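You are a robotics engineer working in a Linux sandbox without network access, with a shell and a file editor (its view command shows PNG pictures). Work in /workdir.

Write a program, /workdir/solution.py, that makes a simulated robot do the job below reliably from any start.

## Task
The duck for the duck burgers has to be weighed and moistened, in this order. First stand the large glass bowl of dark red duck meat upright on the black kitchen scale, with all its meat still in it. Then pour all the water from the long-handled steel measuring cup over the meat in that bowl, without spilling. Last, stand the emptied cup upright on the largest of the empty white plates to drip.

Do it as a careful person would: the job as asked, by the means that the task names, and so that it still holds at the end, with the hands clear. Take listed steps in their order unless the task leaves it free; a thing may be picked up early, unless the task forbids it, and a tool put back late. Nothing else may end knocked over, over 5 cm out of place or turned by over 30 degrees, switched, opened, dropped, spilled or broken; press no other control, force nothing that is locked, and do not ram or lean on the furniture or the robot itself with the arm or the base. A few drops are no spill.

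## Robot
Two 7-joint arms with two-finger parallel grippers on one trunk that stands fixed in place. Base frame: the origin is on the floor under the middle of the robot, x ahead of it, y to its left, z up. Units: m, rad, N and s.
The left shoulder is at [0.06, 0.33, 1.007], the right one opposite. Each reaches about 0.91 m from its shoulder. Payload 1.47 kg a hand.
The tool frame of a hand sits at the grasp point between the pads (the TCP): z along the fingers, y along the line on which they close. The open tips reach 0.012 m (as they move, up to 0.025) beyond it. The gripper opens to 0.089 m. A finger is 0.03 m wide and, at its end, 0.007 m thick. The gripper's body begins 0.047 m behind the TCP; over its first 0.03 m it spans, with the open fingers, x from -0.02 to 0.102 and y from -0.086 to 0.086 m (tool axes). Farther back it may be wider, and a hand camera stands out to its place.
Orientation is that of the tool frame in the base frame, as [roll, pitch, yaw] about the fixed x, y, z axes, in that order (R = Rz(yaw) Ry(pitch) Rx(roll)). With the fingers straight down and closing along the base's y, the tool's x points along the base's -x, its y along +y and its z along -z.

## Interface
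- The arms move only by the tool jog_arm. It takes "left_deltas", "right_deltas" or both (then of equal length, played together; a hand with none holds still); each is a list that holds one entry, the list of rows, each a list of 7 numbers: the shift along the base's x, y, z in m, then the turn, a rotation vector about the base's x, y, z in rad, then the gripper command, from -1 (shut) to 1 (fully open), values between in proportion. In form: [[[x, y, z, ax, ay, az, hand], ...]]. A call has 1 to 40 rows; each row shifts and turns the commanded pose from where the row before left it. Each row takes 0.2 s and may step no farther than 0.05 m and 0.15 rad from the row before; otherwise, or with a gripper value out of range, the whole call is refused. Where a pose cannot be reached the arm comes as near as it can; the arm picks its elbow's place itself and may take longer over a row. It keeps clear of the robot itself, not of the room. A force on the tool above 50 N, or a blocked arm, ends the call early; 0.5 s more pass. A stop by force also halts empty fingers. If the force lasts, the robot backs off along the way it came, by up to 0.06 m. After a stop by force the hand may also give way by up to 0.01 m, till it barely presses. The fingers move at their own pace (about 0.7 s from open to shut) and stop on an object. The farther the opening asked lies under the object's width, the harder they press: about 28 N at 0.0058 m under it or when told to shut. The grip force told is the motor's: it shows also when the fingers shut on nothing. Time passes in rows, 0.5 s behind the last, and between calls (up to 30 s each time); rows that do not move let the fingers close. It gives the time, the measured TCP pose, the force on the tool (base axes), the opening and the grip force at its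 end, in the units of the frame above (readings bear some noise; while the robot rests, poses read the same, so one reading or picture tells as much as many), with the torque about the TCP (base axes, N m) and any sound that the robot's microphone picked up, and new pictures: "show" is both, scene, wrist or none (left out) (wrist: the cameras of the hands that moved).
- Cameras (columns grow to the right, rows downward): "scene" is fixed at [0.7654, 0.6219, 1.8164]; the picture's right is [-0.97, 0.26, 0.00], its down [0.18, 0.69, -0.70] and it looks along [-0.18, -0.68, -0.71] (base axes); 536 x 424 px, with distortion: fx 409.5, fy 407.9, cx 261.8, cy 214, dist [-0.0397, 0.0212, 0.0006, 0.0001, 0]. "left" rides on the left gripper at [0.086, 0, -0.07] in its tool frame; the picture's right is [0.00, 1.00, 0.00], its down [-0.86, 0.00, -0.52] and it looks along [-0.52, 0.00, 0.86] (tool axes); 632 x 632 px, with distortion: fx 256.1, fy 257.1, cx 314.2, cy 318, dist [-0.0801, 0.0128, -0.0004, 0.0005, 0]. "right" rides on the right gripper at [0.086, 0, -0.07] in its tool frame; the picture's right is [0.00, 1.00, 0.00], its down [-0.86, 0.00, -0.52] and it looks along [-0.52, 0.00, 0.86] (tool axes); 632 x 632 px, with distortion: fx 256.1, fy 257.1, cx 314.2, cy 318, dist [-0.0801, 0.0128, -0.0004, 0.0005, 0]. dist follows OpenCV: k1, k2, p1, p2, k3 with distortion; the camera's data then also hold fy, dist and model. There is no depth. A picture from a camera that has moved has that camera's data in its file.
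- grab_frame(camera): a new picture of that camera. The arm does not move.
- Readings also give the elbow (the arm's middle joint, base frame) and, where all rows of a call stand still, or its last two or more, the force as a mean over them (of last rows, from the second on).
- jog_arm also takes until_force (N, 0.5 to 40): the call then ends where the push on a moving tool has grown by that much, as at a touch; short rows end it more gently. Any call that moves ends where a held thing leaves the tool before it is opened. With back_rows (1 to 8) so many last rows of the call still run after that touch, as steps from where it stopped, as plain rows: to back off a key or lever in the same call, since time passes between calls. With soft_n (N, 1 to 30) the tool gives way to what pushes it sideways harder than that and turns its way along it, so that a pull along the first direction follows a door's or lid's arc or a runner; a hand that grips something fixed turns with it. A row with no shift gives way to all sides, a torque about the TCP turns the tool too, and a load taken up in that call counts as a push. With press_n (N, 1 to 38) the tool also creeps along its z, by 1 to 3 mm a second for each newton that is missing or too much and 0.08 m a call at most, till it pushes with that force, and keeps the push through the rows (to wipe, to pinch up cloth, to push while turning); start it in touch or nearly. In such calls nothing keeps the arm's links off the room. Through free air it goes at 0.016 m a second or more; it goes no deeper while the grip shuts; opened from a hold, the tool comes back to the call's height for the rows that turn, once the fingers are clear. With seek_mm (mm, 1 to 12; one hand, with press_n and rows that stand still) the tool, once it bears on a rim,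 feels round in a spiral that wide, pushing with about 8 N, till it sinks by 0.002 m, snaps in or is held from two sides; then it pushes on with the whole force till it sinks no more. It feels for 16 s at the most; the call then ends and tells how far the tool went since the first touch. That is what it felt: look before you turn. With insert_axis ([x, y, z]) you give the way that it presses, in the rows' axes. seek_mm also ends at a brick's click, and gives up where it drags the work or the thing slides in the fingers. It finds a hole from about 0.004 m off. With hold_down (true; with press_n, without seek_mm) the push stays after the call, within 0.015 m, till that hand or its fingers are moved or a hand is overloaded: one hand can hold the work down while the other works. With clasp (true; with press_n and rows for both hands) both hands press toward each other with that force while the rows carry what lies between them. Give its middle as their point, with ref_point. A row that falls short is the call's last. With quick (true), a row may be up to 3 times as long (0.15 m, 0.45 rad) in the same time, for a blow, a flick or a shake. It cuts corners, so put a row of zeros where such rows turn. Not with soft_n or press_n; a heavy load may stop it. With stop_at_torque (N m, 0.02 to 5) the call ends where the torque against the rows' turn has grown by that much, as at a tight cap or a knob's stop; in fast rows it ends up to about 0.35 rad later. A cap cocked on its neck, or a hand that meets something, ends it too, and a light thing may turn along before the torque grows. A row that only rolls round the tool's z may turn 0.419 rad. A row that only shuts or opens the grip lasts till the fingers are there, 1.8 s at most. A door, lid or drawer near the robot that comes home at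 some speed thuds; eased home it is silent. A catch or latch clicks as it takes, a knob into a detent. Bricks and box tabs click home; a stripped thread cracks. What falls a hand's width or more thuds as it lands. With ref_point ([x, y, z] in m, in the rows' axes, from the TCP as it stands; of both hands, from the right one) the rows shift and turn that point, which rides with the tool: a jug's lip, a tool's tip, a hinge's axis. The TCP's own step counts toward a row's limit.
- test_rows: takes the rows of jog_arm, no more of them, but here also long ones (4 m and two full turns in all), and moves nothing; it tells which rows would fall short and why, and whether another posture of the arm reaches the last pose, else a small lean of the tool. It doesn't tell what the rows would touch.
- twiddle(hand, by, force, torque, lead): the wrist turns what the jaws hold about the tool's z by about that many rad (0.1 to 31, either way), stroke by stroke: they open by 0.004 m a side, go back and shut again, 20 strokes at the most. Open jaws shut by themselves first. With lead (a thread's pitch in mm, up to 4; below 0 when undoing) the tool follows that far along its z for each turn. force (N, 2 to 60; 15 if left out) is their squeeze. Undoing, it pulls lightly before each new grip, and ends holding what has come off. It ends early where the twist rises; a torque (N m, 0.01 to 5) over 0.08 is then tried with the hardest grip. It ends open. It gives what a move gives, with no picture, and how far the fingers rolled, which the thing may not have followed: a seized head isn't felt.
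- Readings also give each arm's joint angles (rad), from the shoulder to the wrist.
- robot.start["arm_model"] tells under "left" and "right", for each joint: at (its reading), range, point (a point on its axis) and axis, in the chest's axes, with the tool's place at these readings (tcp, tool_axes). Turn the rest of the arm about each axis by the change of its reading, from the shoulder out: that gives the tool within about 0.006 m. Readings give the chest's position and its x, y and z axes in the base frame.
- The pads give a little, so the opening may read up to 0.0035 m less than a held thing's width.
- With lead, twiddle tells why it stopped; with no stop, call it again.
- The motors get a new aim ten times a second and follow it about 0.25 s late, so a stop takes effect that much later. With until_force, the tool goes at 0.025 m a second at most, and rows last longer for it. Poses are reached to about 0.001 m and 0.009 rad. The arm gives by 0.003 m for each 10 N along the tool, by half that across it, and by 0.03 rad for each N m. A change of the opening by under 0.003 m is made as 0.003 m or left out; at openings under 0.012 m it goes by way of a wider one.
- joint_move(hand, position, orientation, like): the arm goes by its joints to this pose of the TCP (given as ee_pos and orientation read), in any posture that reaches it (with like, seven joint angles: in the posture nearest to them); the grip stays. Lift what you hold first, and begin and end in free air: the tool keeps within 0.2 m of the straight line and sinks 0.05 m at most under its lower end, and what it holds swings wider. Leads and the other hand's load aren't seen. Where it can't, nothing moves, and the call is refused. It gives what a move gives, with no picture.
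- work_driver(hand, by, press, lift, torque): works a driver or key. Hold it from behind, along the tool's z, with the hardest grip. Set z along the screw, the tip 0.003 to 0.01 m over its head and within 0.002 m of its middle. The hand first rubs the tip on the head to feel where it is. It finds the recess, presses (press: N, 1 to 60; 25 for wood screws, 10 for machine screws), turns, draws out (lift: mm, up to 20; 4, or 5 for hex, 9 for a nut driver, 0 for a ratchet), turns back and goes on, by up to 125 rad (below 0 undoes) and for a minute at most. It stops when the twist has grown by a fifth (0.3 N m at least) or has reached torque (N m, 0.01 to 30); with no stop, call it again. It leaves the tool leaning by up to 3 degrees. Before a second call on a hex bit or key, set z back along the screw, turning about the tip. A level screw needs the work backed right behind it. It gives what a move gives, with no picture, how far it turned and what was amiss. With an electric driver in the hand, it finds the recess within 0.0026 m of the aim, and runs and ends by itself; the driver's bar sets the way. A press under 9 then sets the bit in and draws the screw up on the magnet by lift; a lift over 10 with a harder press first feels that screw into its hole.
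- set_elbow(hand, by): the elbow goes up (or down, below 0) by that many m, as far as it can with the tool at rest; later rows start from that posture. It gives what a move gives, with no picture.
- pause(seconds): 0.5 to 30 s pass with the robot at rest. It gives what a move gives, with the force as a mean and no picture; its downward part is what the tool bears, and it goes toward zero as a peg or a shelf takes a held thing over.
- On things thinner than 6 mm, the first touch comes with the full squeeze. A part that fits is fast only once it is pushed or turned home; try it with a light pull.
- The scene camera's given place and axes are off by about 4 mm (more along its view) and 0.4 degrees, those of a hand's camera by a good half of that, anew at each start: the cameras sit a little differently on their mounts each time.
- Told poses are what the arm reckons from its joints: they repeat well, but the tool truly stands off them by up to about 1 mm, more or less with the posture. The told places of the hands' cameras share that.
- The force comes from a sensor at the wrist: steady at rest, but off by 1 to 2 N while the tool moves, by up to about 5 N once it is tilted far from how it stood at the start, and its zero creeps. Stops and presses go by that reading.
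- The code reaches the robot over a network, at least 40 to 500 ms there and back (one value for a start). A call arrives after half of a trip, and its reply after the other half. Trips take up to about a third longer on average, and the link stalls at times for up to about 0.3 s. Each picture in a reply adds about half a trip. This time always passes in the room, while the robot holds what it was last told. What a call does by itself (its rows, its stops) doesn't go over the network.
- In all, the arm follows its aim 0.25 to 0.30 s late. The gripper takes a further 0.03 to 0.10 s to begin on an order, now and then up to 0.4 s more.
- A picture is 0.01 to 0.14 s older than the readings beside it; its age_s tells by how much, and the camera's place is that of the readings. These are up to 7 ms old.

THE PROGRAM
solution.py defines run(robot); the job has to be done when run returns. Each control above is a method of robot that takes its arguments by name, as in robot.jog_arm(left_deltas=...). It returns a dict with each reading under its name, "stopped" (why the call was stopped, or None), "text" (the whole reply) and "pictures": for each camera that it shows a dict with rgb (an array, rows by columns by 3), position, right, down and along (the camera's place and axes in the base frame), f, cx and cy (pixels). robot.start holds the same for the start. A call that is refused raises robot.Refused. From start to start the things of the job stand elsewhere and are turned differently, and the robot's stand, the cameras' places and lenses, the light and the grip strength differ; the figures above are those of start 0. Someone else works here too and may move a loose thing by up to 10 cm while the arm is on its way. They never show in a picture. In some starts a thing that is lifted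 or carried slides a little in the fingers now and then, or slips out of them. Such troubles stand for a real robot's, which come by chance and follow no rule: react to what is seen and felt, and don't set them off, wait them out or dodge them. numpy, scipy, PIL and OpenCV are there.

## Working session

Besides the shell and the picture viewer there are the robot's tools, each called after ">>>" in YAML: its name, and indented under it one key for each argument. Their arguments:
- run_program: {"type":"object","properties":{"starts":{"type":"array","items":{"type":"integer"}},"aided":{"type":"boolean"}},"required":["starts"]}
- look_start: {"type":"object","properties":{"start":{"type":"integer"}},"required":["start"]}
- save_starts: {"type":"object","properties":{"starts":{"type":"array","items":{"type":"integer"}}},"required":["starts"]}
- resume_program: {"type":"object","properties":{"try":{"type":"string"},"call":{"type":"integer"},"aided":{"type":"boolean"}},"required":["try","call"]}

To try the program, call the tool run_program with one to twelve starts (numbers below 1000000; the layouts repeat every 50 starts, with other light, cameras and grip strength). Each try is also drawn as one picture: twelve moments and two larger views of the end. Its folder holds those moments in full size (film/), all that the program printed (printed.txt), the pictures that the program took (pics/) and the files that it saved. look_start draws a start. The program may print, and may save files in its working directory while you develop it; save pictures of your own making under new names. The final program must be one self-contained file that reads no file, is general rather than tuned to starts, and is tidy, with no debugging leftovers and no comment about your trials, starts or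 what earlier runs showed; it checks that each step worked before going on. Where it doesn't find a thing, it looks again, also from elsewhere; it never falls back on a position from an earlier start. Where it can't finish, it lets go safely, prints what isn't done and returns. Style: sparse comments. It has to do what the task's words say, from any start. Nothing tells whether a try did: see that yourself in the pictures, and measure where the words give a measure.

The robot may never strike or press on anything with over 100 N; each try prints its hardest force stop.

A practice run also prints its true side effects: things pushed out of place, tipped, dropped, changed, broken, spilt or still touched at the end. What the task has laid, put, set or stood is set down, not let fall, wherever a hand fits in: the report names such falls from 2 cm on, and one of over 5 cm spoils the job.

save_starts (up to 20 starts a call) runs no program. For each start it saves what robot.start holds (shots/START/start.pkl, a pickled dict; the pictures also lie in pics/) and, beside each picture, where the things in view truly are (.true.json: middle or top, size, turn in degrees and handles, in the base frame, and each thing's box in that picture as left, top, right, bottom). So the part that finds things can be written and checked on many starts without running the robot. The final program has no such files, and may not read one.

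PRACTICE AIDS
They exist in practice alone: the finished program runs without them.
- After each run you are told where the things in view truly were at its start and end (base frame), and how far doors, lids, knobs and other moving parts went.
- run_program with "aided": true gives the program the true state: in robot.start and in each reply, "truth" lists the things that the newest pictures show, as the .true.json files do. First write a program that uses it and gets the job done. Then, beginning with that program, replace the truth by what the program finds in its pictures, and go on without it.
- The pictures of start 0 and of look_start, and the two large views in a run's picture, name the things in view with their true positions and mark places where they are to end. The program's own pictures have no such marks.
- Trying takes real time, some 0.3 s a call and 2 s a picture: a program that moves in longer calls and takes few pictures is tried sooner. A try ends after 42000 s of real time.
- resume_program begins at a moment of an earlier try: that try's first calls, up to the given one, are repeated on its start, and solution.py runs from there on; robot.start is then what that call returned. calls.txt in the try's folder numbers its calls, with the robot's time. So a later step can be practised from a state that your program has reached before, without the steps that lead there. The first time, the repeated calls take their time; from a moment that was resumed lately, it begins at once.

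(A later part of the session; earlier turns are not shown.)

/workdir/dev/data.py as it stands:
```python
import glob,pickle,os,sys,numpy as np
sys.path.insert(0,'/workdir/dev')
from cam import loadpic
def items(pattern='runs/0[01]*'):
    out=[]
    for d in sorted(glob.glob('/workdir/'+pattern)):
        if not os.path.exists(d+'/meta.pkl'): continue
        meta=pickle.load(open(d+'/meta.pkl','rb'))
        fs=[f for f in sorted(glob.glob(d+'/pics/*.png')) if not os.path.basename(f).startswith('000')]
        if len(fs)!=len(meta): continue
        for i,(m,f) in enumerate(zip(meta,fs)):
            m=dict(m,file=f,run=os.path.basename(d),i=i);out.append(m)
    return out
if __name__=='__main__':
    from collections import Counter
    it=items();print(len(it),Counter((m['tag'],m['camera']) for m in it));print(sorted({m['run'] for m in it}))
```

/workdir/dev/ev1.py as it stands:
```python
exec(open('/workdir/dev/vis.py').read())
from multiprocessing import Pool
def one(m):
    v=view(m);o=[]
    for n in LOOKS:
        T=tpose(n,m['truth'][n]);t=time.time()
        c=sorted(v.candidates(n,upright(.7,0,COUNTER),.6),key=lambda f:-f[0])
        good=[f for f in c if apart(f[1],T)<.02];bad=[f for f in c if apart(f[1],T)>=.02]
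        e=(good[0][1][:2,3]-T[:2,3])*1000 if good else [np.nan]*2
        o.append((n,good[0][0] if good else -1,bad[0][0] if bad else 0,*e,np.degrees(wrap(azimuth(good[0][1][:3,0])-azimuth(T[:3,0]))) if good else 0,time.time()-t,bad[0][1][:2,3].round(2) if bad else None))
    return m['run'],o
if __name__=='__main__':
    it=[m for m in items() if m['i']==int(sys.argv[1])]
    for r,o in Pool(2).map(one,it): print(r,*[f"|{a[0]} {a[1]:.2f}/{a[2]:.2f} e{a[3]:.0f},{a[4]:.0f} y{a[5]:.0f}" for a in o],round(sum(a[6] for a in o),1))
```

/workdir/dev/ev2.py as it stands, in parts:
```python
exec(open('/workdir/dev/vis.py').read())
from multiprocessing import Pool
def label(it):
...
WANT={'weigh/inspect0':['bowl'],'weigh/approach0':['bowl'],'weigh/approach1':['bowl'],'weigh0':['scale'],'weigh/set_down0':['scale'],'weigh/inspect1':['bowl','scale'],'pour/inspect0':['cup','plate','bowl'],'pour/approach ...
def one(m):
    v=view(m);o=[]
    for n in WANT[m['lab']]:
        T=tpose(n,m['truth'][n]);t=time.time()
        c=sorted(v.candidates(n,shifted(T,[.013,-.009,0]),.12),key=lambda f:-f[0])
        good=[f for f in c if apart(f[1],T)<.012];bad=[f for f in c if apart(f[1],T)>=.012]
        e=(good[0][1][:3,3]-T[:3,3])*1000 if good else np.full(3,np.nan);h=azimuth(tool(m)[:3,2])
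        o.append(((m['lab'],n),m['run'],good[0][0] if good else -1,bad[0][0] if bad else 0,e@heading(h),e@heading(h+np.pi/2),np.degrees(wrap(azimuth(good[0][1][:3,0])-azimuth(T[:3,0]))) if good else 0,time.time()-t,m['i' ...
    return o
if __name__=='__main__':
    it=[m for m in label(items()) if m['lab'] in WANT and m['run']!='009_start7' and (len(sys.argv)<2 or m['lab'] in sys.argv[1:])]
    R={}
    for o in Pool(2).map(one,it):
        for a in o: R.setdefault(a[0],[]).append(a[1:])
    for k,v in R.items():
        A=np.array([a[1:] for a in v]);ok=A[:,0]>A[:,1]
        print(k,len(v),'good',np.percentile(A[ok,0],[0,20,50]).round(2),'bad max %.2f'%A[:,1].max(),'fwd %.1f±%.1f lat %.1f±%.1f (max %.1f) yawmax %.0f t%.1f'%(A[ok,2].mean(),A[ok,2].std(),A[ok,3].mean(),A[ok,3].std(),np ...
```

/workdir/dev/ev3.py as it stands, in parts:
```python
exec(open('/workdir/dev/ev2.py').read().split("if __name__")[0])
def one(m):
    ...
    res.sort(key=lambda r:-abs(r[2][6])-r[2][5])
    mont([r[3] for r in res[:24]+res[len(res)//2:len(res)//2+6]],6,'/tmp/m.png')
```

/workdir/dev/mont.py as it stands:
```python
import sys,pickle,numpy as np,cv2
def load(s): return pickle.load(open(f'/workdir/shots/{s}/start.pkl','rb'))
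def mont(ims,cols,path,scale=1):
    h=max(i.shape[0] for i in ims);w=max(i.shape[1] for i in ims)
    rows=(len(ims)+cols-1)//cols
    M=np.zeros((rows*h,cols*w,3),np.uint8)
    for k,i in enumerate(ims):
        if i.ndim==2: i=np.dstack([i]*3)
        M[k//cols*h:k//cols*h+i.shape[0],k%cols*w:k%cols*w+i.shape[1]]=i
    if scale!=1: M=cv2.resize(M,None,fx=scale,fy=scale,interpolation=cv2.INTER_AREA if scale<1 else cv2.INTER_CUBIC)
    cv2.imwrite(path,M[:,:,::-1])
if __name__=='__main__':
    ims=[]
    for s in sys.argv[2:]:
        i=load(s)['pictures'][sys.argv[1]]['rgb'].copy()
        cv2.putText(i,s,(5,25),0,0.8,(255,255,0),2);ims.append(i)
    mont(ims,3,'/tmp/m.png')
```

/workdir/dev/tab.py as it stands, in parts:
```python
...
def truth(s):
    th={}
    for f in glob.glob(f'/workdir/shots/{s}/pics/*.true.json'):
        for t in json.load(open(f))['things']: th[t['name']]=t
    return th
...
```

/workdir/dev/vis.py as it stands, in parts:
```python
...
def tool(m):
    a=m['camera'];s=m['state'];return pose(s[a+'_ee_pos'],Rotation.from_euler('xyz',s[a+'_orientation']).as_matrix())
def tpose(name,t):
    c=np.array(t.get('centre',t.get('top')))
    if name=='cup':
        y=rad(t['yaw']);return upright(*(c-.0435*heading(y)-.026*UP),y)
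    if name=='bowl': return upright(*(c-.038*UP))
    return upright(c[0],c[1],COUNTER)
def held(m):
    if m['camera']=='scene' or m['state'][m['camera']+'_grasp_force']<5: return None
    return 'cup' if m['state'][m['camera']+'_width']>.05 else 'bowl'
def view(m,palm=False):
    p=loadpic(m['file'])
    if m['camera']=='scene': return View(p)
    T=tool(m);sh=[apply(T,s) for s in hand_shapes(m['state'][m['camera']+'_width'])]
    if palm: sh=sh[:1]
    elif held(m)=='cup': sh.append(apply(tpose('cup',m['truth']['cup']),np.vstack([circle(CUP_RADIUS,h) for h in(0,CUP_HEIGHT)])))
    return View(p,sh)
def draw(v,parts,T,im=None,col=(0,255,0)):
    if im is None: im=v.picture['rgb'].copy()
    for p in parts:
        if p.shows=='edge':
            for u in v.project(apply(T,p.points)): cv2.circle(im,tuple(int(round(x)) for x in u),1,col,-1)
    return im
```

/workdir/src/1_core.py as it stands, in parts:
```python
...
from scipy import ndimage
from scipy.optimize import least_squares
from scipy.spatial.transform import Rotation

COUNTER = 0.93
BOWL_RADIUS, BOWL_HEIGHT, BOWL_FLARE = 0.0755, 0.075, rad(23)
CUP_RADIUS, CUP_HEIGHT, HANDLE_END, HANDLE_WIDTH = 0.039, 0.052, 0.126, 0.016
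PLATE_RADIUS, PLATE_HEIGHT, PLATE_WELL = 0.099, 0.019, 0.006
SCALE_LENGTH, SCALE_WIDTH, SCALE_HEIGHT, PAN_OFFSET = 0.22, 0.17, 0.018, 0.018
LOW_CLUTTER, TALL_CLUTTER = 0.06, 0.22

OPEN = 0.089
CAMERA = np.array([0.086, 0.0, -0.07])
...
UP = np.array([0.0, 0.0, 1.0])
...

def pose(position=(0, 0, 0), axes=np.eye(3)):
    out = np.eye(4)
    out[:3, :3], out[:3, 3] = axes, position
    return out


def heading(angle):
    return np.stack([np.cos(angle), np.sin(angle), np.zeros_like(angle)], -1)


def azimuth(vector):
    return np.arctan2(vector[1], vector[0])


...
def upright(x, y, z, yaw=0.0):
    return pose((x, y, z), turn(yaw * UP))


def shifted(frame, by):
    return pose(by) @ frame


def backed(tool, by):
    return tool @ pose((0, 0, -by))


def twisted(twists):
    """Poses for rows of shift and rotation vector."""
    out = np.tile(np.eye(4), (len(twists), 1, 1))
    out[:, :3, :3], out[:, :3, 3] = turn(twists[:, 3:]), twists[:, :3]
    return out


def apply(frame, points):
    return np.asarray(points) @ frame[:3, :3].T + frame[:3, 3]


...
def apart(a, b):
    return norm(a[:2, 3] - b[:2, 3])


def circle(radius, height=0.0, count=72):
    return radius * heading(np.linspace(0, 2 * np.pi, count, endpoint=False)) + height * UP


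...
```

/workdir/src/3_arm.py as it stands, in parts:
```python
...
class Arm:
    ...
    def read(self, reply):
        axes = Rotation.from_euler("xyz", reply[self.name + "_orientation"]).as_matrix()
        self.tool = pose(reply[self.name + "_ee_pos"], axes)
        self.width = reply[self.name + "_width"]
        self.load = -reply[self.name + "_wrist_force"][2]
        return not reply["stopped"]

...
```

```bash
cd /workdir && python3 - <<'E'
s=open('src/1_core.py').read()
s=s.replace("from scipy.optimize import least_squares\n","")
s=s.replace("LOW_CLUTTER, TALL","HERBS_RADIUS, HERBS_HEIGHT = 0.06, 0.055\nLOW_CLUTTER, TALL")
s=s.replace('''def circle(''','''def grid(*axes):
    return np.stack(np.meshgrid(*axes, indexing="ij"), -1).reshape(-1, len(axes))


def circle(''').replace('''def backed(''','''def raised(frame, by):
    return shifted(frame, by * UP)


def backed(''')
open('src/1_core.py','w').write(s)
E
cat > src/2_vision.py <<'E'
# Vision. A thing's look is made of parts: lines that show as edges and patches of a colour.
# Round parts look the same however the thing is turned.

Part = namedtuple("Part", "weight shows points")
Look = namedtuple("Look", "round turned enough")


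def ring(radius, height):
    points = circle(radius, height, 64)
    return np.vstack([points, points[:1]])


def disc(radii, height):
    return np.vstack([circle(radius, height, 14) for radius in radii])


def scale_border(margin):
    x, y, z = ring(1.0, SCALE_HEIGHT - 0.002).T
    size = np.maximum(abs(x), abs(y))
    return np.c_[x / size * (SCALE_LENGTH / 2 + margin), y / size * (SCALE_WIDTH / 2 + margin), z]


def handle_line(*offsets):
    return grid(np.linspace(CUP_RADIUS + 0.01, HANDLE_END - 0.008, 14), offsets, [CUP_HEIGHT])


BOWL_RIM = [Part(0.2, "edge", ring(BOWL_RADIUS + by, BOWL_HEIGHT)) for by in (-0.002, 0, 0.002)]
LOOKS = {
    "scale": Look(
        [Part(0.3, "black", disc((0.05, 0.075), SCALE_HEIGHT)),
         Part(-0.15, "grey", circle(0.15, SCALE_HEIGHT, 30))],
        [Part(0.5, "edge", scale_border(0)),
         Part(0.3, "grey", scale_border(-0.01)[::2]),
         Part(-0.3, "grey", scale_border(0.014)[::2]),
         Part(-0.15, "black", grid((0.077, 0.087), np.linspace(-0.025, 0.025, 6), [SCALE_HEIGHT]))], 0.68),
    "plate": Look(
        [Part(0.5, "edge", ring(PLATE_RADIUS, PLATE_HEIGHT)),
         Part(0.5, "white", disc((0.06, 0.08, 0.092), PLATE_HEIGHT)),
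         Part(-0.4, "white", circle(PLATE_RADIUS + 0.01, PLATE_HEIGHT, 30))], [], 0.58),
    "bowl": Look([*BOWL_RIM, Part(0.6, "meat", disc((0.012, 0.024, 0.036), 0.045))], [], 0.58),
    "cup": Look(
        [Part(0.5, "edge", ring(CUP_RADIUS, CUP_HEIGHT)),
         Part(0.15, "grey", disc((0.018, 0.032), CUP_HEIGHT)),
         Part(0.15, "steel", disc((0.018, 0.032), CUP_HEIGHT)),
         Part(-0.15, "steel", circle(0.05, CUP_HEIGHT, 24))],
        [Part(0.12, "edge", handle_line(-HANDLE_WIDTH / 2)),
         Part(0.12, "edge", handle_line(HANDLE_WIDTH / 2)),
         Part(0.1, "grey", handle_line(0)),
         Part(-0.05, "grey", handle_line(-HANDLE_WIDTH, HANDLE_WIDTH))], 0.75),
    "herbs": Look(
        [Part(0.5, "edge", ring(HERBS_RADIUS, HERBS_HEIGHT)),
         Part(0.5, "green", disc((0.012, 0.026), 0.025))], [], 0.45),
}
HELD_LOOKS = {
    "bowl": BOWL_RIM,
    "cup": [Part(0.4, "edge", ring(CUP_RADIUS, CUP_HEIGHT)), Part(0.2, "edge", ring(0.036, 0.002))],
}
OPAQUE = {
    "bowl": np.vstack([circle(0.03, 0.005), circle(0.055, 0.05)]),
    "cup": np.vstack([circle(CUP_RADIUS), circle(CUP_RADIUS, CUP_HEIGHT)]),
}
PALM = grid([0.03], (-0.055, 0, 0.055), (-0.047, -0.08))


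def finger_shapes(width):
    """Corners of the fingers and their links in the tool frame."""
    pad = width / 2
    tip = np.sqrt(0.055 ** 2 - (pad - 0.009) ** 2) - 0.031
    finger = [(pad, tip), (pad + 0.007, tip), (pad + 0.011, tip - 0.045), (pad, tip - 0.045)]
    link = [(pad, tip - 0.035), (pad + 0.012, tip - 0.038), (pad + 0.032, tip - 0.06),
            (0.06, -0.09), (0.01, -0.075)]
    return [np.array([(x, side * y, z) for x in (-0.015, 0.015) for y, z in profile])
            for side in (-1, 1) for profile in (finger, link)]


def ramp(value, low, high):
    return np.clip((value - low) / (high - low), 0, 1)


def colour_maps(log_rgb):
    """How far each pixel has each colour, whatever the picture's cast and brightness."""
    green = log_rgb[..., 1]
    red, blue = log_rgb[..., 0] - green, log_rgb[..., 2] - green
    for spread in (0.3, 0.15, 0.1):
        neutral = (abs(red) < spread) & (abs(blue) < 0.7 * spread) & (green > 3.6) & (green < 5.5)
        if neutral.any():
            red, blue = red - np.median(red[neutral]), blue - np.median(blue[neutral])
    wood = (red > 0.25) & (blue < -0.2)
    light = green - np.median(green[wood] if wood.any() else green)
    grey = ramp(np.hypot(red, blue), 0.26, 0.14)
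    white = grey * ramp(light, 0.1, 0.4)
    crimson = ramp(red, 0.25, 0.4) * ramp(red, 1.2, 1.0) * ramp(blue + 0.15 * red, -0.07, 0.0)
    return {"grey": grey, "white": white, "steel": grey - white,
            "black": grey * ramp(light, -0.15, -0.5),
            "meat": crimson * ramp(light + red, -0.85, -0.6),
            "green": ramp(red, 0.16, 0.06) * ramp(blue, -0.08, -0.18) * ramp(light, -0.2, -0.5)}


def edge_field(log_rgb):
    """Gradient directions with doubled angle, so that an edge's polarity does not matter."""
    gx, gy = (cv2.Sobel(log_rgb, cv2.CV_32F, dx, 1 - dx, scale=1 / 8) for dx in (1, 0))
    strength = cv2.GaussianBlur((gx * gx + gy * gy).sum(2), (0, 0), 1.0) + 0.05 ** 2
    return np.dstack([(gx * gx - gy * gy).sum(2), 2 * (gx * gy).sum(2)]) / strength[..., None]


class View:
    """A picture as maps of colour and edge direction, blank where the given shapes hide it."""

    def __init__(self, picture, hiding=()):
        self.picture = picture
        self.position = np.asarray(picture["position"], np.float32)
        self.axes = np.array([picture[name] for name in ("right", "down", "along")], np.float32)
        log_rgb = np.log(cv2.GaussianBlur(picture["rgb"].astype(np.float32), (0, 0), 0.9) + 8)
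        hidden = np.zeros(log_rgb.shape[:2], np.uint8)
        for shape in hiding:
            cv2.fillConvexPoly(hidden, cv2.convexHull(self.project(shape).astype(np.int32)), 1)
        self.free = 1 - cv2.dilate(hidden, np.ones((9, 9))).astype(np.float32)
        self.colours = {name: share * self.free for name, share in colour_maps(log_rgb).items()}
        edges = edge_field(log_rgb) * self.free[..., None]
        self.edges = [cv2.GaussianBlur(edges, (0, 0), blur) for blur in (4.0, 2.2, 1.2)]

    def project(self, points):
        x, y, z = np.moveaxis((np.asarray(points, np.float32) - self.position) @ self.axes.T, -1, 0)
        z = np.maximum(z, 0.45 * np.hypot(x, y) + 1e-6)
        x, y = x / z, y / z
        square = x * x + y * y
        k1, k2, p1, p2, k3 = map(float, self.picture.get("dist", (0,) * 5))
        gain = 1 + square * (k1 + square * (k2 + square * k3)) + 2 * p1 * y + 2 * p2 * x
        fx, fy = self.picture["f"], self.picture.get("fy", self.picture["f"])
        return np.stack([self.picture["cx"] + fx * (x * gain + p2 * square),
                         self.picture["cy"] + fy * (y * gain + p1 * square)], -1)

    @staticmethod
    def sample(image, pixels):
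        return cv2.remap(image, pixels.astype(np.float32), None, cv2.INTER_LINEAR)

    def score(self, parts, poses, sharpness):
        """How well the picture shows these parts at each of the poses."""
        if len(poses) > 4000:
            return np.concatenate([self.score(parts, half, sharpness) for half in np.array_split(poses, 2)])
        total = np.zeros(len(poses))
        for weight, shows, points in parts:
            pixels = self.project(points @ poses[:, :3, :3].transpose(0, 2, 1) + poses[:, None, :3, 3])
            if shows == "edge":
                dx, dy = np.moveaxis(np.diff(pixels, axis=1), -1, 0)
                pixels = (pixels[:, 1:] + pixels[:, :-1]) / 2
                a, b = np.moveaxis(self.sample(self.edges[sharpness], pixels), -1, 0)
                values = (a * (dy * dy - dx * dx) - 2 * b * dx * dy) / (dx * dx + dy * dy + 1e-6)
            else:
                values = self.sample(self.colours[shows], pixels)
            seen = self.sample(self.free, pixels).mean(1)
            lacking = np.maximum(0.5 - seen, 0)
            total += weight * (values.mean(1) + lacking * (weight < 0)) / (seen + lacking)
        return total

    def refine(self, parts, before, after, twists, steps):
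        """Score and pose of the best fit near the twists, which act between the two poses."""
        moves = grid(*[(-1, 0, 1)] * len(steps)) @ steps
        for level, keep in enumerate((30, 20, 10, 5, 3, 1)):
            if level:
                twists = np.unique((twists[:, None] + moves / 2 ** level).reshape(-1, 6).round(6), axis=0)
            scores = self.score(parts, before @ twisted(twists) @ after, min(level, 2))
            twists = twists[np.argsort(-scores)[:keep]]
        return scores.max(), before @ twisted(twists)[0] @ after

    def candidates(self, name, around, reach):
        look, around = LOOKS[name], pose(around[:3, 3])
        step = np.clip(6 * norm(around[:3, 3] - self.position) / self.picture["f"], 0.004, 0.011)
        span = np.arange(-np.ceil(reach / step), np.ceil(reach / step) + 1) * step
        places = grid(span, span, [0], [0], [0], [0])
        scores = self.score(look.round, around @ twisted(places), 0)
        peaks = np.flatnonzero(scores == ndimage.maximum_filter(scores.reshape(len(span), -1), 7).ravel())
        near = np.arange(-2, 3) * (0.012 if name == "scale" else step / 2)
        nearby = grid(near, near, [0], [0], [0], rad(np.arange(0, 360, 5)) if look.turned else [0])
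        steps = np.diag([step, step, 0, 0, 0, rad(5)])[[0, 1, 5] if look.turned else [0, 1]]
        return [self.refine(look.round + look.turned, around, np.eye(4), places[peak] + nearby, steps)
                for peak in peaks[np.argsort(-scores[peaks])[:7 if reach > NEARBY else 3]]]

    def find(self, name, around, reach):
        """Pose of a thing that stands upright within reach of a place and at its height, or None."""
        score, place = max(self.candidates(name, around, reach), key=lambda fit: fit[0])
        return place if score > LOOKS[name].enough else None

    def in_hand(self, name, tool, grip):
        """Pose in the tool frame of a thing that may have slid or swung between the pads, or None."""
        forward = np.cross((0, 1, 0), grip[:3, 2])
        forward /= norm(forward)
        pads = pose(axes=np.column_stack([forward, (0, 1, 0), np.cross(forward, (0, 1, 0))]))
        unit = np.array([0.003] * 3 + [rad(4)] * 3)
        slides, swings = range(-9, 5), range(-6, 7)
        if name == "cup":
            wide, free = grid(range(-5, 6), [0], slides, [0], swings, [0]), [0, 1, 2, 4]
        else:
            wide, free = grid([0], [0], slides, swings, swings, [0]), [1, 2, 3, 4]
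        kept, slid = (
            self.refine(HELD_LOOKS[name], tool @ pads, inv(pads) @ grip, twists * unit, np.diag(unit)[free])
            for twists in (wide[abs(wide).sum(1) <= 1], wide))
        score, thing = slid if slid[0] > kept[0] + 0.04 else kept
        return inv(tool) @ thing if score > 0.22 else None

    def meat(self, bowl):
        """Points of a 3 mm grid over the bowl at which meat shows."""
        span = np.arange(-BOWL_RADIUS, BOWL_RADIUS, 0.003)
        points = grid(span, span, [0.042])
        points = points[norm(points[:, :2], axis=1) < BOWL_RADIUS - 0.008] + bowl[:3, 3]
        share = self.sample(cv2.GaussianBlur(self.colours["meat"], (0, 0), 3), self.project(points[None]))
        return points[share[0] > 0.4, :2]


E
python3 - <<'E'
s=open('/workdir/src/1_core.py').read()
s=s.replace("LOW_CLUTTER, TALL_CLUTTER = 0.06, 0.22\n","LOW_CLUTTER, TALL_CLUTTER = 0.06, 0.22\nNEARBY = 0.14\n")
open('/workdir/src/1_core.py','w').write(s)
s=open('/workdir/dev/vis.py').read()
s=s.replace("for s in hand_shapes(","for s in [PALM]+finger_shapes(").replace("    return upright(c[0],c[1],COUNTER)","    return upright(c[0]+.018*(name=='scale'),c[1],COUNTER)")
s=s.replace("""    elif held(m)=='cup': sh.append(apply(tpose('cup',m['truth']['cup']),np.vstack([circle(CUP_RADIUS,h) for h in(0,CUP_HEIGHT)])))""","""    elif held(m): sh.append(apply(tpose(held(m),m['truth'][held(m)]),OPAQUE[held(m)]))""")
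s=s.replace("def tpose(name,t):\n","def tpose(name,t):\n    if name=='herbs': return upright(t['top'][0]+.018,t['top'][1]-.465,COUNTER)\n")
open('/workdir/dev/vis.py','w').write(s)
s=open('/workdir/dev/ev1.py').read()
s=s.replace("m['truth'][n]","m['truth'][n if n!='herbs' else 'scale']").replace("<.02]","<.025]").replace(">=.02]",">=.025]")
s=s[:s.index("if __name__")]+'''if __name__=='__main__':
    from tab import truth
    if sys.argv[1]=='shots': it=[dict(run=s,camera='scene',file=f'/workdir/shots/{s}/pics/000_scene.png',truth={k:truth(s)[v] for k,v in {'bowl':'large glass bowl','scale':'kitchen scale pan','cup':'measuring cup','plate':'side plate'}.items()}) for s in range(50)]
    else: it=[m for m in items() if m['i']==int(sys.argv[1])]
    res=Pool(2).map(one,it)
    for k,n in enumerate(LOOKS):
        A=np.array([o[k][1:7] for r,o in res]);w=np.argmax(A[:,1]);ok=A[:,0]>LOOKS[n].enough
        print(n,'good',np.sort(A[:,0])[[0,1,2,3,5,len(A)//2]].round(2),'bad',np.sort(A[:,1])[-3:].round(2),res[w][0],res[w][1][k][7],'err %.0f'%np.hypot(A[ok,2],A[ok,3]).max(initial=0),'yaw %.0f'%abs(A[ok,4]).max(initial=0),'t %.1f'%A[:,5].mean())
'''
open('/workdir/dev/ev1.py','w').write(s)
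E
cd /workdir; for a in 0 1 2 shots; do echo == $a; python3 dev/ev1.py $a; done; python3 dev/ev2.py | sed 's/np.float64//g' | cut -c1-230
```

```text
== 0
scale good [0.93 0.93 0.93 0.94 0.94 0.95] bad [0.5  0.51 0.52] 008_start2 [0.25 0.47] err 11 yaw 1 t 0.7
plate good [0.81 0.81 0.81 0.87 0.88 0.9 ] bad [0.28 0.29 0.31] 008_start1 [ 1.16 -0.24] err 12 yaw 0 t 0.3
bowl good [0.7  0.7  0.7  0.73 0.73 0.77] bad [0.32 0.32 0.32] 008_start2 [ 0.93 -0.2 ] err 13 yaw 0 t 0.5
cup good [-1.    0.93  0.93  0.94  0.96  0.98] bad [0.66 0.68 0.69] 010_start19 [ 1.29 -0.4 ] err 6 yaw 3 t 0.8
herbs good [0.84 0.84 0.84 0.85 0.85 0.86] bad [0.28 0.28 0.29] 008_start1 [0.98 0.27] err 9 yaw 0 t 0.2
== 1
scale good [-1.   -1.    0.73  0.75  0.8   0.85] bad [0.45 0.46 0.47] 008_start4 [ 0.25 -0.17] err 11 yaw 179 t 0.7
plate good [0.67 0.93 0.93 0.93 0.94 0.94] bad [0.37 0.37 0.38] 009_start7 [1.19 0.37] err 13 yaw 0 t 0.3
bowl good [-1.    0.38  0.47  0.48  0.49  0.55] bad [0.34 0.38 0.48] 010_start14 [ 0.92 -0.26] err 13 yaw 0 t 0.5
cup good [0.87 0.87 0.87 0.88 0.91 0.92] bad [0.59 0.59 0.64] 010_start19 [0.7  0.59] err 14 yaw 3 t 0.8
herbs good [0.31 0.33 0.35 0.35 0.39 0.42] bad [0.29 0.29 0.29] 009_start11 [ 1.28 -0.38] err 15 yaw 0 t 0.2
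== 2
scale good [0.7  0.77 0.78 0.82 0.84 0.85] bad [0.39 0.58 0.68] 009_start12 [0.7  0.46] err 20 yaw 2 t 0.6
plate good [0.88 0.88 0.88 0.9  0.91 0.93] bad [0.39 0.41 0.49] 008_start2 [ 1.   -0.33] err 18 yaw 0 t 0.3
bowl good [0.69 0.69 0.82 0.85 0.88 0.91] bad [0.34 0.34 0.35] 009_start9 [1.06 0.17] err 11 yaw 0 t 0.5
cup good [-1.   -1.    0.66  0.67  0.76  0.77] bad [0.69 0.69 0.71] 009_start9 [ 1.12 -0.15] err 8 yaw 2 t 0.8
herbs good [0.66 0.71 0.72 0.74 0.78 0.8 ] bad [0.35 0.36 0.36] 010_start7 [ 1.06 -0.52] err 14 yaw 0 t 0.2
== shots
scale good [-1.    0.69  0.73  0.73  0.78  0.85] bad [0.74 0.75 0.94] 38 [0.8  0.49] err 21 yaw 1 t 0.6
plate good [0.83 0.83 0.87 0.88 0.9  0.94] bad [0.49 0.49 0.51] 37 [ 0.94 -0.53] err 18 yaw 0 t 0.3
bowl good [0.66 0.68 0.7  0.73 0.74 0.89] bad [0.37 0.37 0.37] 42 [1.05 0.21] err 22 yaw 0 t 0.5
cup good [-1.   -1.   -1.    0.67  0.72  0.84] bad [0.69 0.71 0.72] 9 [ 1.12 -0.15] err 18 yaw 135 t 0.8
herbs good [0.59 0.6  0.64 0.65 0.67 0.78] bad [0.35 0.35 0.36] 7 [ 1.06 -0.52] err 21 yaw 0 t 0.2
('weigh/inspect0', 'bowl') 19 good [0.81 0.84 0.85] bad max 0.24 fwd 1.2±2.2 lat -1.1±1.6 (max 6.7) yawmax 0 t0.1 [] 0
('weigh/approach0', 'bowl') 19 good [0.65 0.71 0.76] bad max 0.25 fwd 1.9±3.2 lat -0.9±2.9 (max 10.6) yawmax 0 t0.1 [] 0
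('weigh/approach1', 'bowl') 19 good [0.65 0.67 0.72] bad max 0.19 fwd 2.7±3.6 lat -0.3±1.8 (max 10.0) yawmax 0 t0.1 [] 0
('weigh0', 'scale') 18 good [0.35 0.38 0.46] bad max 0.59 fwd 1.3±2.6 lat 2.0±2.9 (max 6.4) yawmax 180 t0.3 [('009_start10', 7, -1, (0.25)), ('009_start11', 7, -1, (0.36)), ('009_start12', 7, -1, (0.22)), ('009_start6', 7, -1, (0.
('weigh/set_down0', 'scale') 18 good [0.33 0.33 0.5 ] bad max 0.58 fwd 1.9±3.5 lat 1.6±2.5 (max 6.9) yawmax 180 t0.3 [('008_start1', 10, -1, (0.34)), ('008_start4', 10, -1, (0.3)), ('009_start10', 10, -1, (0.27)), ('009_start12', 
('weigh/inspect1', 'bowl') 18 good [0.86 0.9  0.92] bad max 0.24 fwd 1.7±3.4 lat -1.7±2.2 (max 11.0) yawmax 0 t0.1 [('008_start1', 11, -1, (0.0)), ('008_start2', 11, -1, (0.0)), ('008_start4', 11, -1, (0.0))] 3
('weigh/inspect1', 'scale') 18 good [0.69 0.71 0.72] bad max 0.40 fwd 1.0±2.5 lat 0.1±1.2 (max 6.9) yawmax 1 t0.3 [('008_start1', 11, -1, (0.19)), ('008_start2', 11, -1, (0.02)), ('008_start4', 11, -1, (0.01))] 3
('pour/inspect0', 'cup') 20 good [0.96 0.98 1.02] bad max 0.57 fwd -0.1±2.6 lat 0.3±1.5 (max 5.7) yawmax 3 t0.3 [] 0
('pour/inspect0', 'plate') 20 good [0.72 0.83 0.88] bad max 0.70 fwd 0.7±2.5 lat -0.8±1.8 (max 6.2) yawmax 0 t0.0 [('009_start8', 12, -1, (0.7)), ('009_start8', 19, -1, (0.7)), ('010_start8', 12, -1, (0.7))] 3
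('pour/inspect0', 'bowl') 20 good [0.75 0.8  0.81] bad max 0.34 fwd 2.5±4.3 lat -1.4±2.5 (max 11.0) yawmax 0 t0.1 [] 0
('pour/approach0', 'cup') 20 good [0.91 0.94 0.98] bad max 0.56 fwd -0.3±1.9 lat -0.2±1.1 (max 4.2) yawmax 2 t0.3 [] 0
('pour/approach1', 'cup') 20 good [0.7  0.72 0.78] bad max 0.53 fwd 1.0±1.8 lat -0.6±1.6 (max 5.1) yawmax 180 t0.3 [] 0
('pour0', 'bowl') 18 good [0.66 0.77 0.83] bad max 0.38 fwd 0.6±2.4 lat -2.6±3.4 (max 10.0) yawmax 0 t0.1 [('008_start1', 16, -1, (0.12)), ('009_start11', 16, -1, (0.09)), ('009_start12', 16, -1, (0.03)), ('010_start14', 16, -1, (
('pour1', 'bowl') 18 good [0.31 0.33 0.39] bad max 0.53 fwd 2.6±2.0 lat -0.0±2.7 (max 7.9) yawmax 0 t0.1 [('008_start2', 17, (0.31), (0.32)), ('009_start11', 18, -1, (0.44)), ('009_start12', 18, -1, (0.47)), ('009_start5', 17, -1,
('pour2', 'bowl') 18 good [0.62 0.73 0.8 ] bad max 0.58 fwd 0.4±1.8 lat -0.8±3.6 (max 6.9) yawmax 0 t0.1 [('008_start2', 20, -1, (0.58))] 1
('pour3', 'bowl') 18 good [0.69 0.79 0.8 ] bad max 0.69 fwd 0.6±1.9 lat -0.2±2.5 (max 5.1) yawmax 0 t0.1 [('010_start7', 21, -1, (0.69))] 1
('pour6', 'plate') 18 good [0.53 0.76 0.93] bad max 0.18 fwd 0.5±2.6 lat -0.2±3.6 (max 10.0) yawmax 0 t0.0 [('010_start7', 24, -1, (0.18))] 1
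('pour7', 'plate') 18 good [0.29 0.33 0.57] bad max 0.27 fwd 3.8±3.0 lat -0.1±1.4 (max 11.5) yawmax 0 t0.1 [('008_start2', 25, -1, (0.19)), ('009_start10', 25, -1, (0.13)), ('009_start6', 26, -1, (0.1)), ('009_start8', 33, -1, (0.
('pour/set_down0', 'plate') 18 good [0.54 0.67 0.77] bad max 0.24 fwd 2.4±2.6 lat 0.4±1.8 (max 9.8) yawmax 0 t0.1 [] 0
('pour/inspect1', 'cup') 18 good [0.81 0.9  0.95] bad max 0.54 fwd 0.1±2.0 lat -0.6±1.4 (max 4.6) yawmax 1 t0.3 [] 0
('pour/inspect1', 'plate') 18 good [0.67 0.76 0.83] bad max 0.27 fwd 0.3±2.8 lat 0.2±1.8 (max 9.9) yawmax 0 t0.0 [] 0
```

```bash
cd /workdir && cat > dev/ev4.py <<'E'
exec(open('/workdir/dev/ev2.py').read().split("if __name__")[0])
def one(m):
    v=view(m);T=tpose('bowl',m['truth']['bowl']);f=v.find('bowl',shifted(T,[.013,-.009,0]),.12)
    im=draw(v,BOWL_RIM[1:2],f);im=draw(v,BOWL_RIM[1:2],T,im,(0,128,255));u=v.project(T[:3,3]+.075*UP).astype(int).clip(170,460)
    im=im[u[1]-170:u[1]+170,u[0]-150:u[0]+150].copy();cv2.putText(im,f"{m['run']} {m['i']} {apart(f,T)*1000:.0f}",(2,14),0,.5,(255,255,0),1)
    return apart(f,T),im
it=[m for m in label(items()) if m['lab'] in('weigh/approach0','weigh/approach1')]
res=sorted(Pool(2).map(one,it),key=lambda r:-r[0])
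mont([r[1] for r in res[:8]],4,'/tmp/m.png',1.4)
E
python3 dev/ev4.py
```

```text
(no output)
```

View /tmp/m.png

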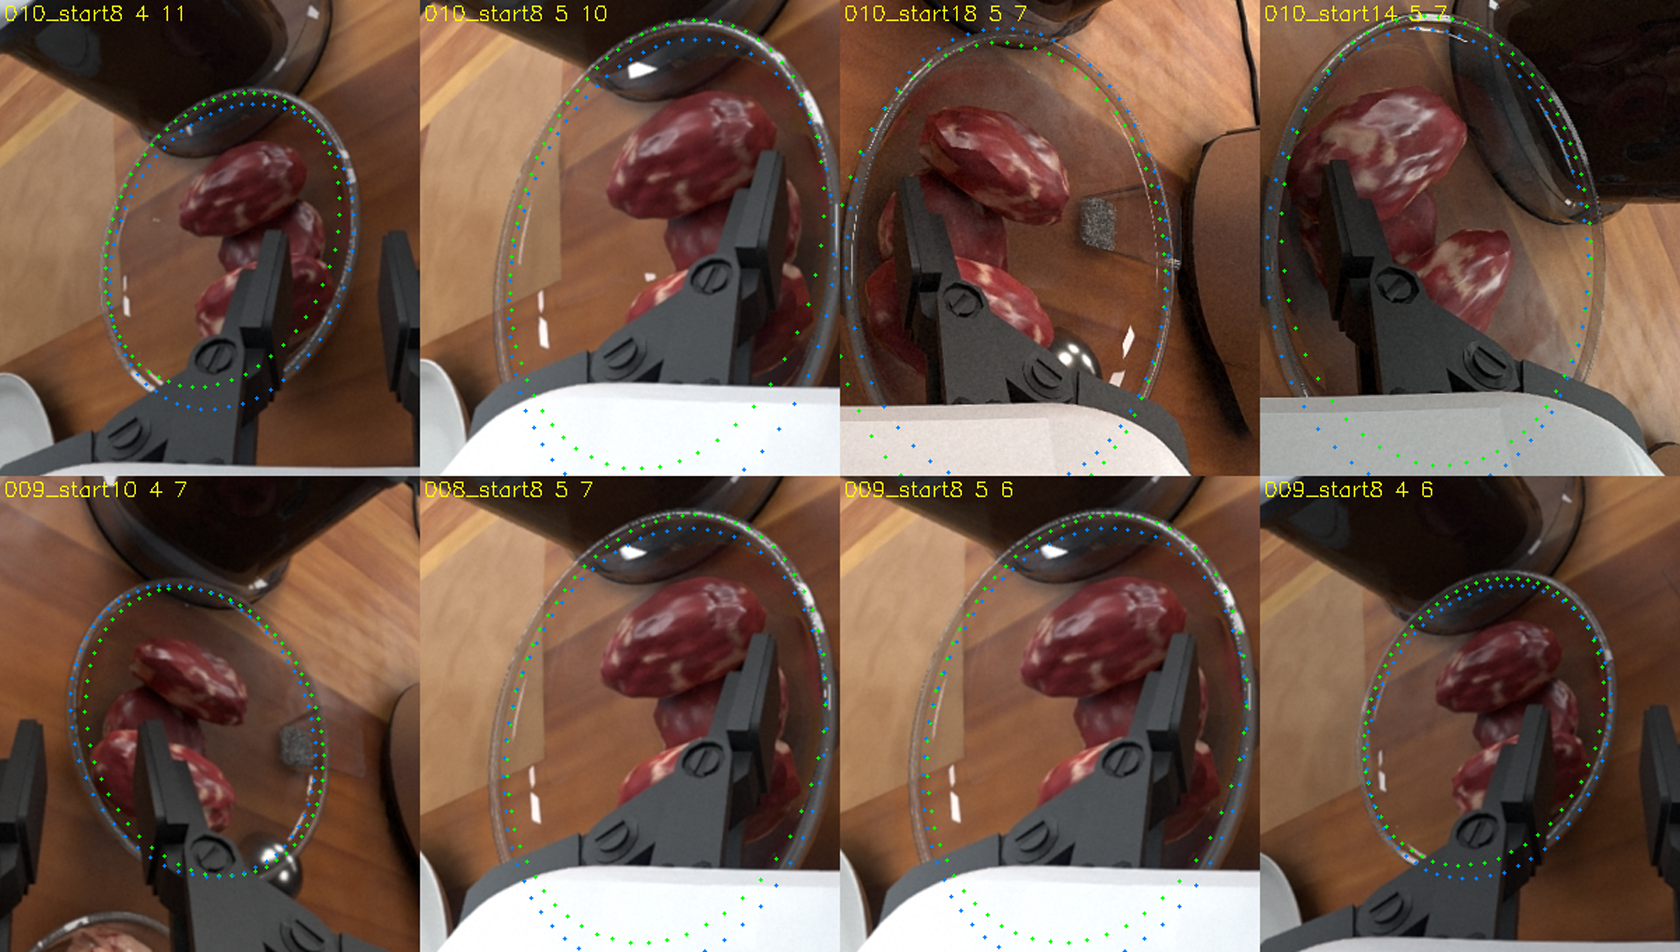

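```bash
cd /workdir && cat > dev/ev5.py <<'E'
exec(open('/workdir/dev/ev2.py').read().split("if __name__")[0])
H={'bowl':BOWL_HEIGHT,'cup':CUP_HEIGHT,'plate':PLATE_HEIGHT}
def one(m):
    v=view(m);o=[]
    for n in WANT[m['lab']]:
        if n=='scale': continue
        T=tpose(n,m['truth'][n]);f=v.find(n,shifted(T,[.013,-.009,0]),.05)
        if f is None or apart(f,T)>.02: continue
        r=np.arange(-2,3)*.003
        sc,g=v.refine(LOOKS[n].round,pose(f[:3,3]),np.eye(4),grid(r,r,r,[0],[0],[0]),np.diag([.003]*6)[:3])
        c=g[:3,3]+H[n]*UP;ray=c-v.position;k=c+ray*(T[2,3]+H[n]-c[2])/ray[2]
        h=azimuth(tool(m)[:3,2]);B=np.array([heading(h),heading(h+np.pi/2)])
        o.append(((m['lab'],n),np.r_[B@(f[:3,3]-T[:3,3]),B@(g[:3,3]-T[:3,3]),B@(k-T[:3,3]),g[2,3]-T[2,3],norm(ray)]*1000))
    return o
it=[m for m in label(items()) if m['lab'] in WANT and m['run']!='009_start7'];R={}
for o in Pool(2).map(one,it):
    for k,a in o: R.setdefault(k,[]).append(a)
np.set_printoptions(precision=1,suppress=True,linewidth=200)
for k,v in R.items(): A=np.array(v);print(k,len(A),'\n    mean',A.mean(0),'sd',A.std(0)[:7],'max',abs(A).max(0)[:6])
E
python3 dev/ev5.py
```

```text
('weigh/inspect0', 'bowl') 19 
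    mean [  1.2  -1.1   0.1  -0.7   1.5  -0.7   3.2 231.9] sd [2.2 1.6 1.9 1.5 2.6 1.5 3.5] max [6.7 4.9 3.3 3.8 6.8 4. ]
('weigh/approach0', 'bowl') 19 
    mean [  1.9  -0.9  -0.2  -0.4   1.6  -1.1   3.4 188.1] sd [3.2 2.9 2.2 2.7 2.6 2.7 3. ] max [10.   6.6  4.4  5.7  7.   5.7]
('weigh/approach1', 'bowl') 19 
    mean [  2.7  -0.3   1.5  -0.3   2.   -0.1   1.3 145.4] sd [3.6 1.8 2.6 2.1 2.6 3.7 3.9] max [10.   4.3  6.5  4.9  7.1  6.4]
('pour/inspect0', 'cup') 20 
    mean [ -0.1   0.3  -1.5   0.6  -0.    0.6   3.7 253.4] sd [2.6 1.5 1.7 1.3 2.3 1.3 3.2] max [5.7 4.  5.4 4.1 5.7 4.2]
('pour/inspect0', 'plate') 20 
    mean [  3.3  -1.1  -1.5   0.4   4.   -2.1   5.1 420.6] sd [6.5 1.9 4.1 2.1 5.5 2.7 2.3] max [17.8  5.7  7.6  5.3 15.6  9.2]
('pour/inspect0', 'bowl') 20 
    mean [  2.5  -1.4  -2.4  -4.2   3.4  -0.2   4.9 346.9] sd [4.3 2.5 2.1 3.2 4.4 2.6 3.1] max [11.   7.1  5.4 11.7  9.9  5.9]
('pour/approach0', 'cup') 20 
    mean [ -0.3  -0.2  -0.2  -0.3   0.1  -0.3   1.9 151. ] sd [1.9 1.1 1.8 1.  1.6 1.  3.6] max [4.1 2.2 3.4 2.  3.6 2.1]
('pour/approach1', 'cup') 11 
    mean [  1.3  -1.1   1.6  -0.8   1.5  -0.8  -0.9 101.4] sd [1.3 1.8 1.5 1.1 1.5 1.1 2.6] max [3.  4.7 3.8 2.1 3.6 2.1]
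('pour2', 'bowl') 17 
    mean [  0.4  -0.8   1.   -0.7   0.8  -0.6  -0.  161. ] sd [1.8 3.6 2.5 4.1 2.4 4.1 4.7] max [ 3.7  6.9  5.3 12.   4.9 11.3]
('pour3', 'bowl') 18 
    mean [  0.4  -1.1   0.2  -0.8   0.1  -1.3  -1.  140.5] sd [2.2 4.5 2.5 4.1 2.5 4.2 2.8] max [ 4.5 16.5  5.6 14.8  5.9 15.6]
('pour6', 'plate') 16 
    mean [  0.5  -0.4  -0.3   1.8   0.8  -0.6   2.6 382. ] sd [2.7 3.7 2.  3.8 2.1 3.7 3.1] max [ 8.6  7.4  4.3 10.9  5.1  7.5]
('pour/set_down0', 'plate') 17 
    mean [  2.8   0.6   0.9  -0.4   0.9  -0.4   2.8 154.9] sd [2.2 1.8 1.7 1.4 1.8 1.4 2.8] max [9.6 4.3 4.  3.3 4.5 3.3]
('pour/inspect1', 'cup') 18 
    mean [  0.1  -0.6   2.5  -0.3   0.3  -0.5  -2.9 282.5] sd [2.  1.4 3.3 2.2 1.8 1.5 4.3] max [4.6 3.5 9.7 5.  3.5 3.5]
('pour/inspect1', 'plate') 18 
    mean [  0.3   0.2  -0.4  -0.5   1.3  -0.4   4.  309. ] sd [2.8 1.8 2.1 1.6 1.9 1.5 2.9] max [9.2 3.6 4.7 3.2 6.  3.2]
('pour0', 'bowl') 13 
    mean [  0.6  -2.6  -0.7  -3.3   1.   -2.2   1.8 276.7] sd [2.4 3.4 3.3 3.  3.8 4.  4.4] max [ 6.5  9.6  6.4 10.7 12.6  8.7]
('weigh/inspect1', 'bowl') 15 
    mean [  1.7  -1.7  -0.6  -1.    1.5  -1.    4.9 229.5] sd [3.4 2.2 2.1 1.4 2.5 1.4 3.1] max [10.6  5.4  4.   3.3  6.5  3.3]
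('pour7', 'plate') 5 
    mean [  4.9   0.5   1.3   0.2   2.    0.2   5.1 238.3] sd [3.6 1.5 1.9 1.3 2.3 1.3 2.8] max [11.5  2.1  3.8  1.9  5.7  1.9]
```

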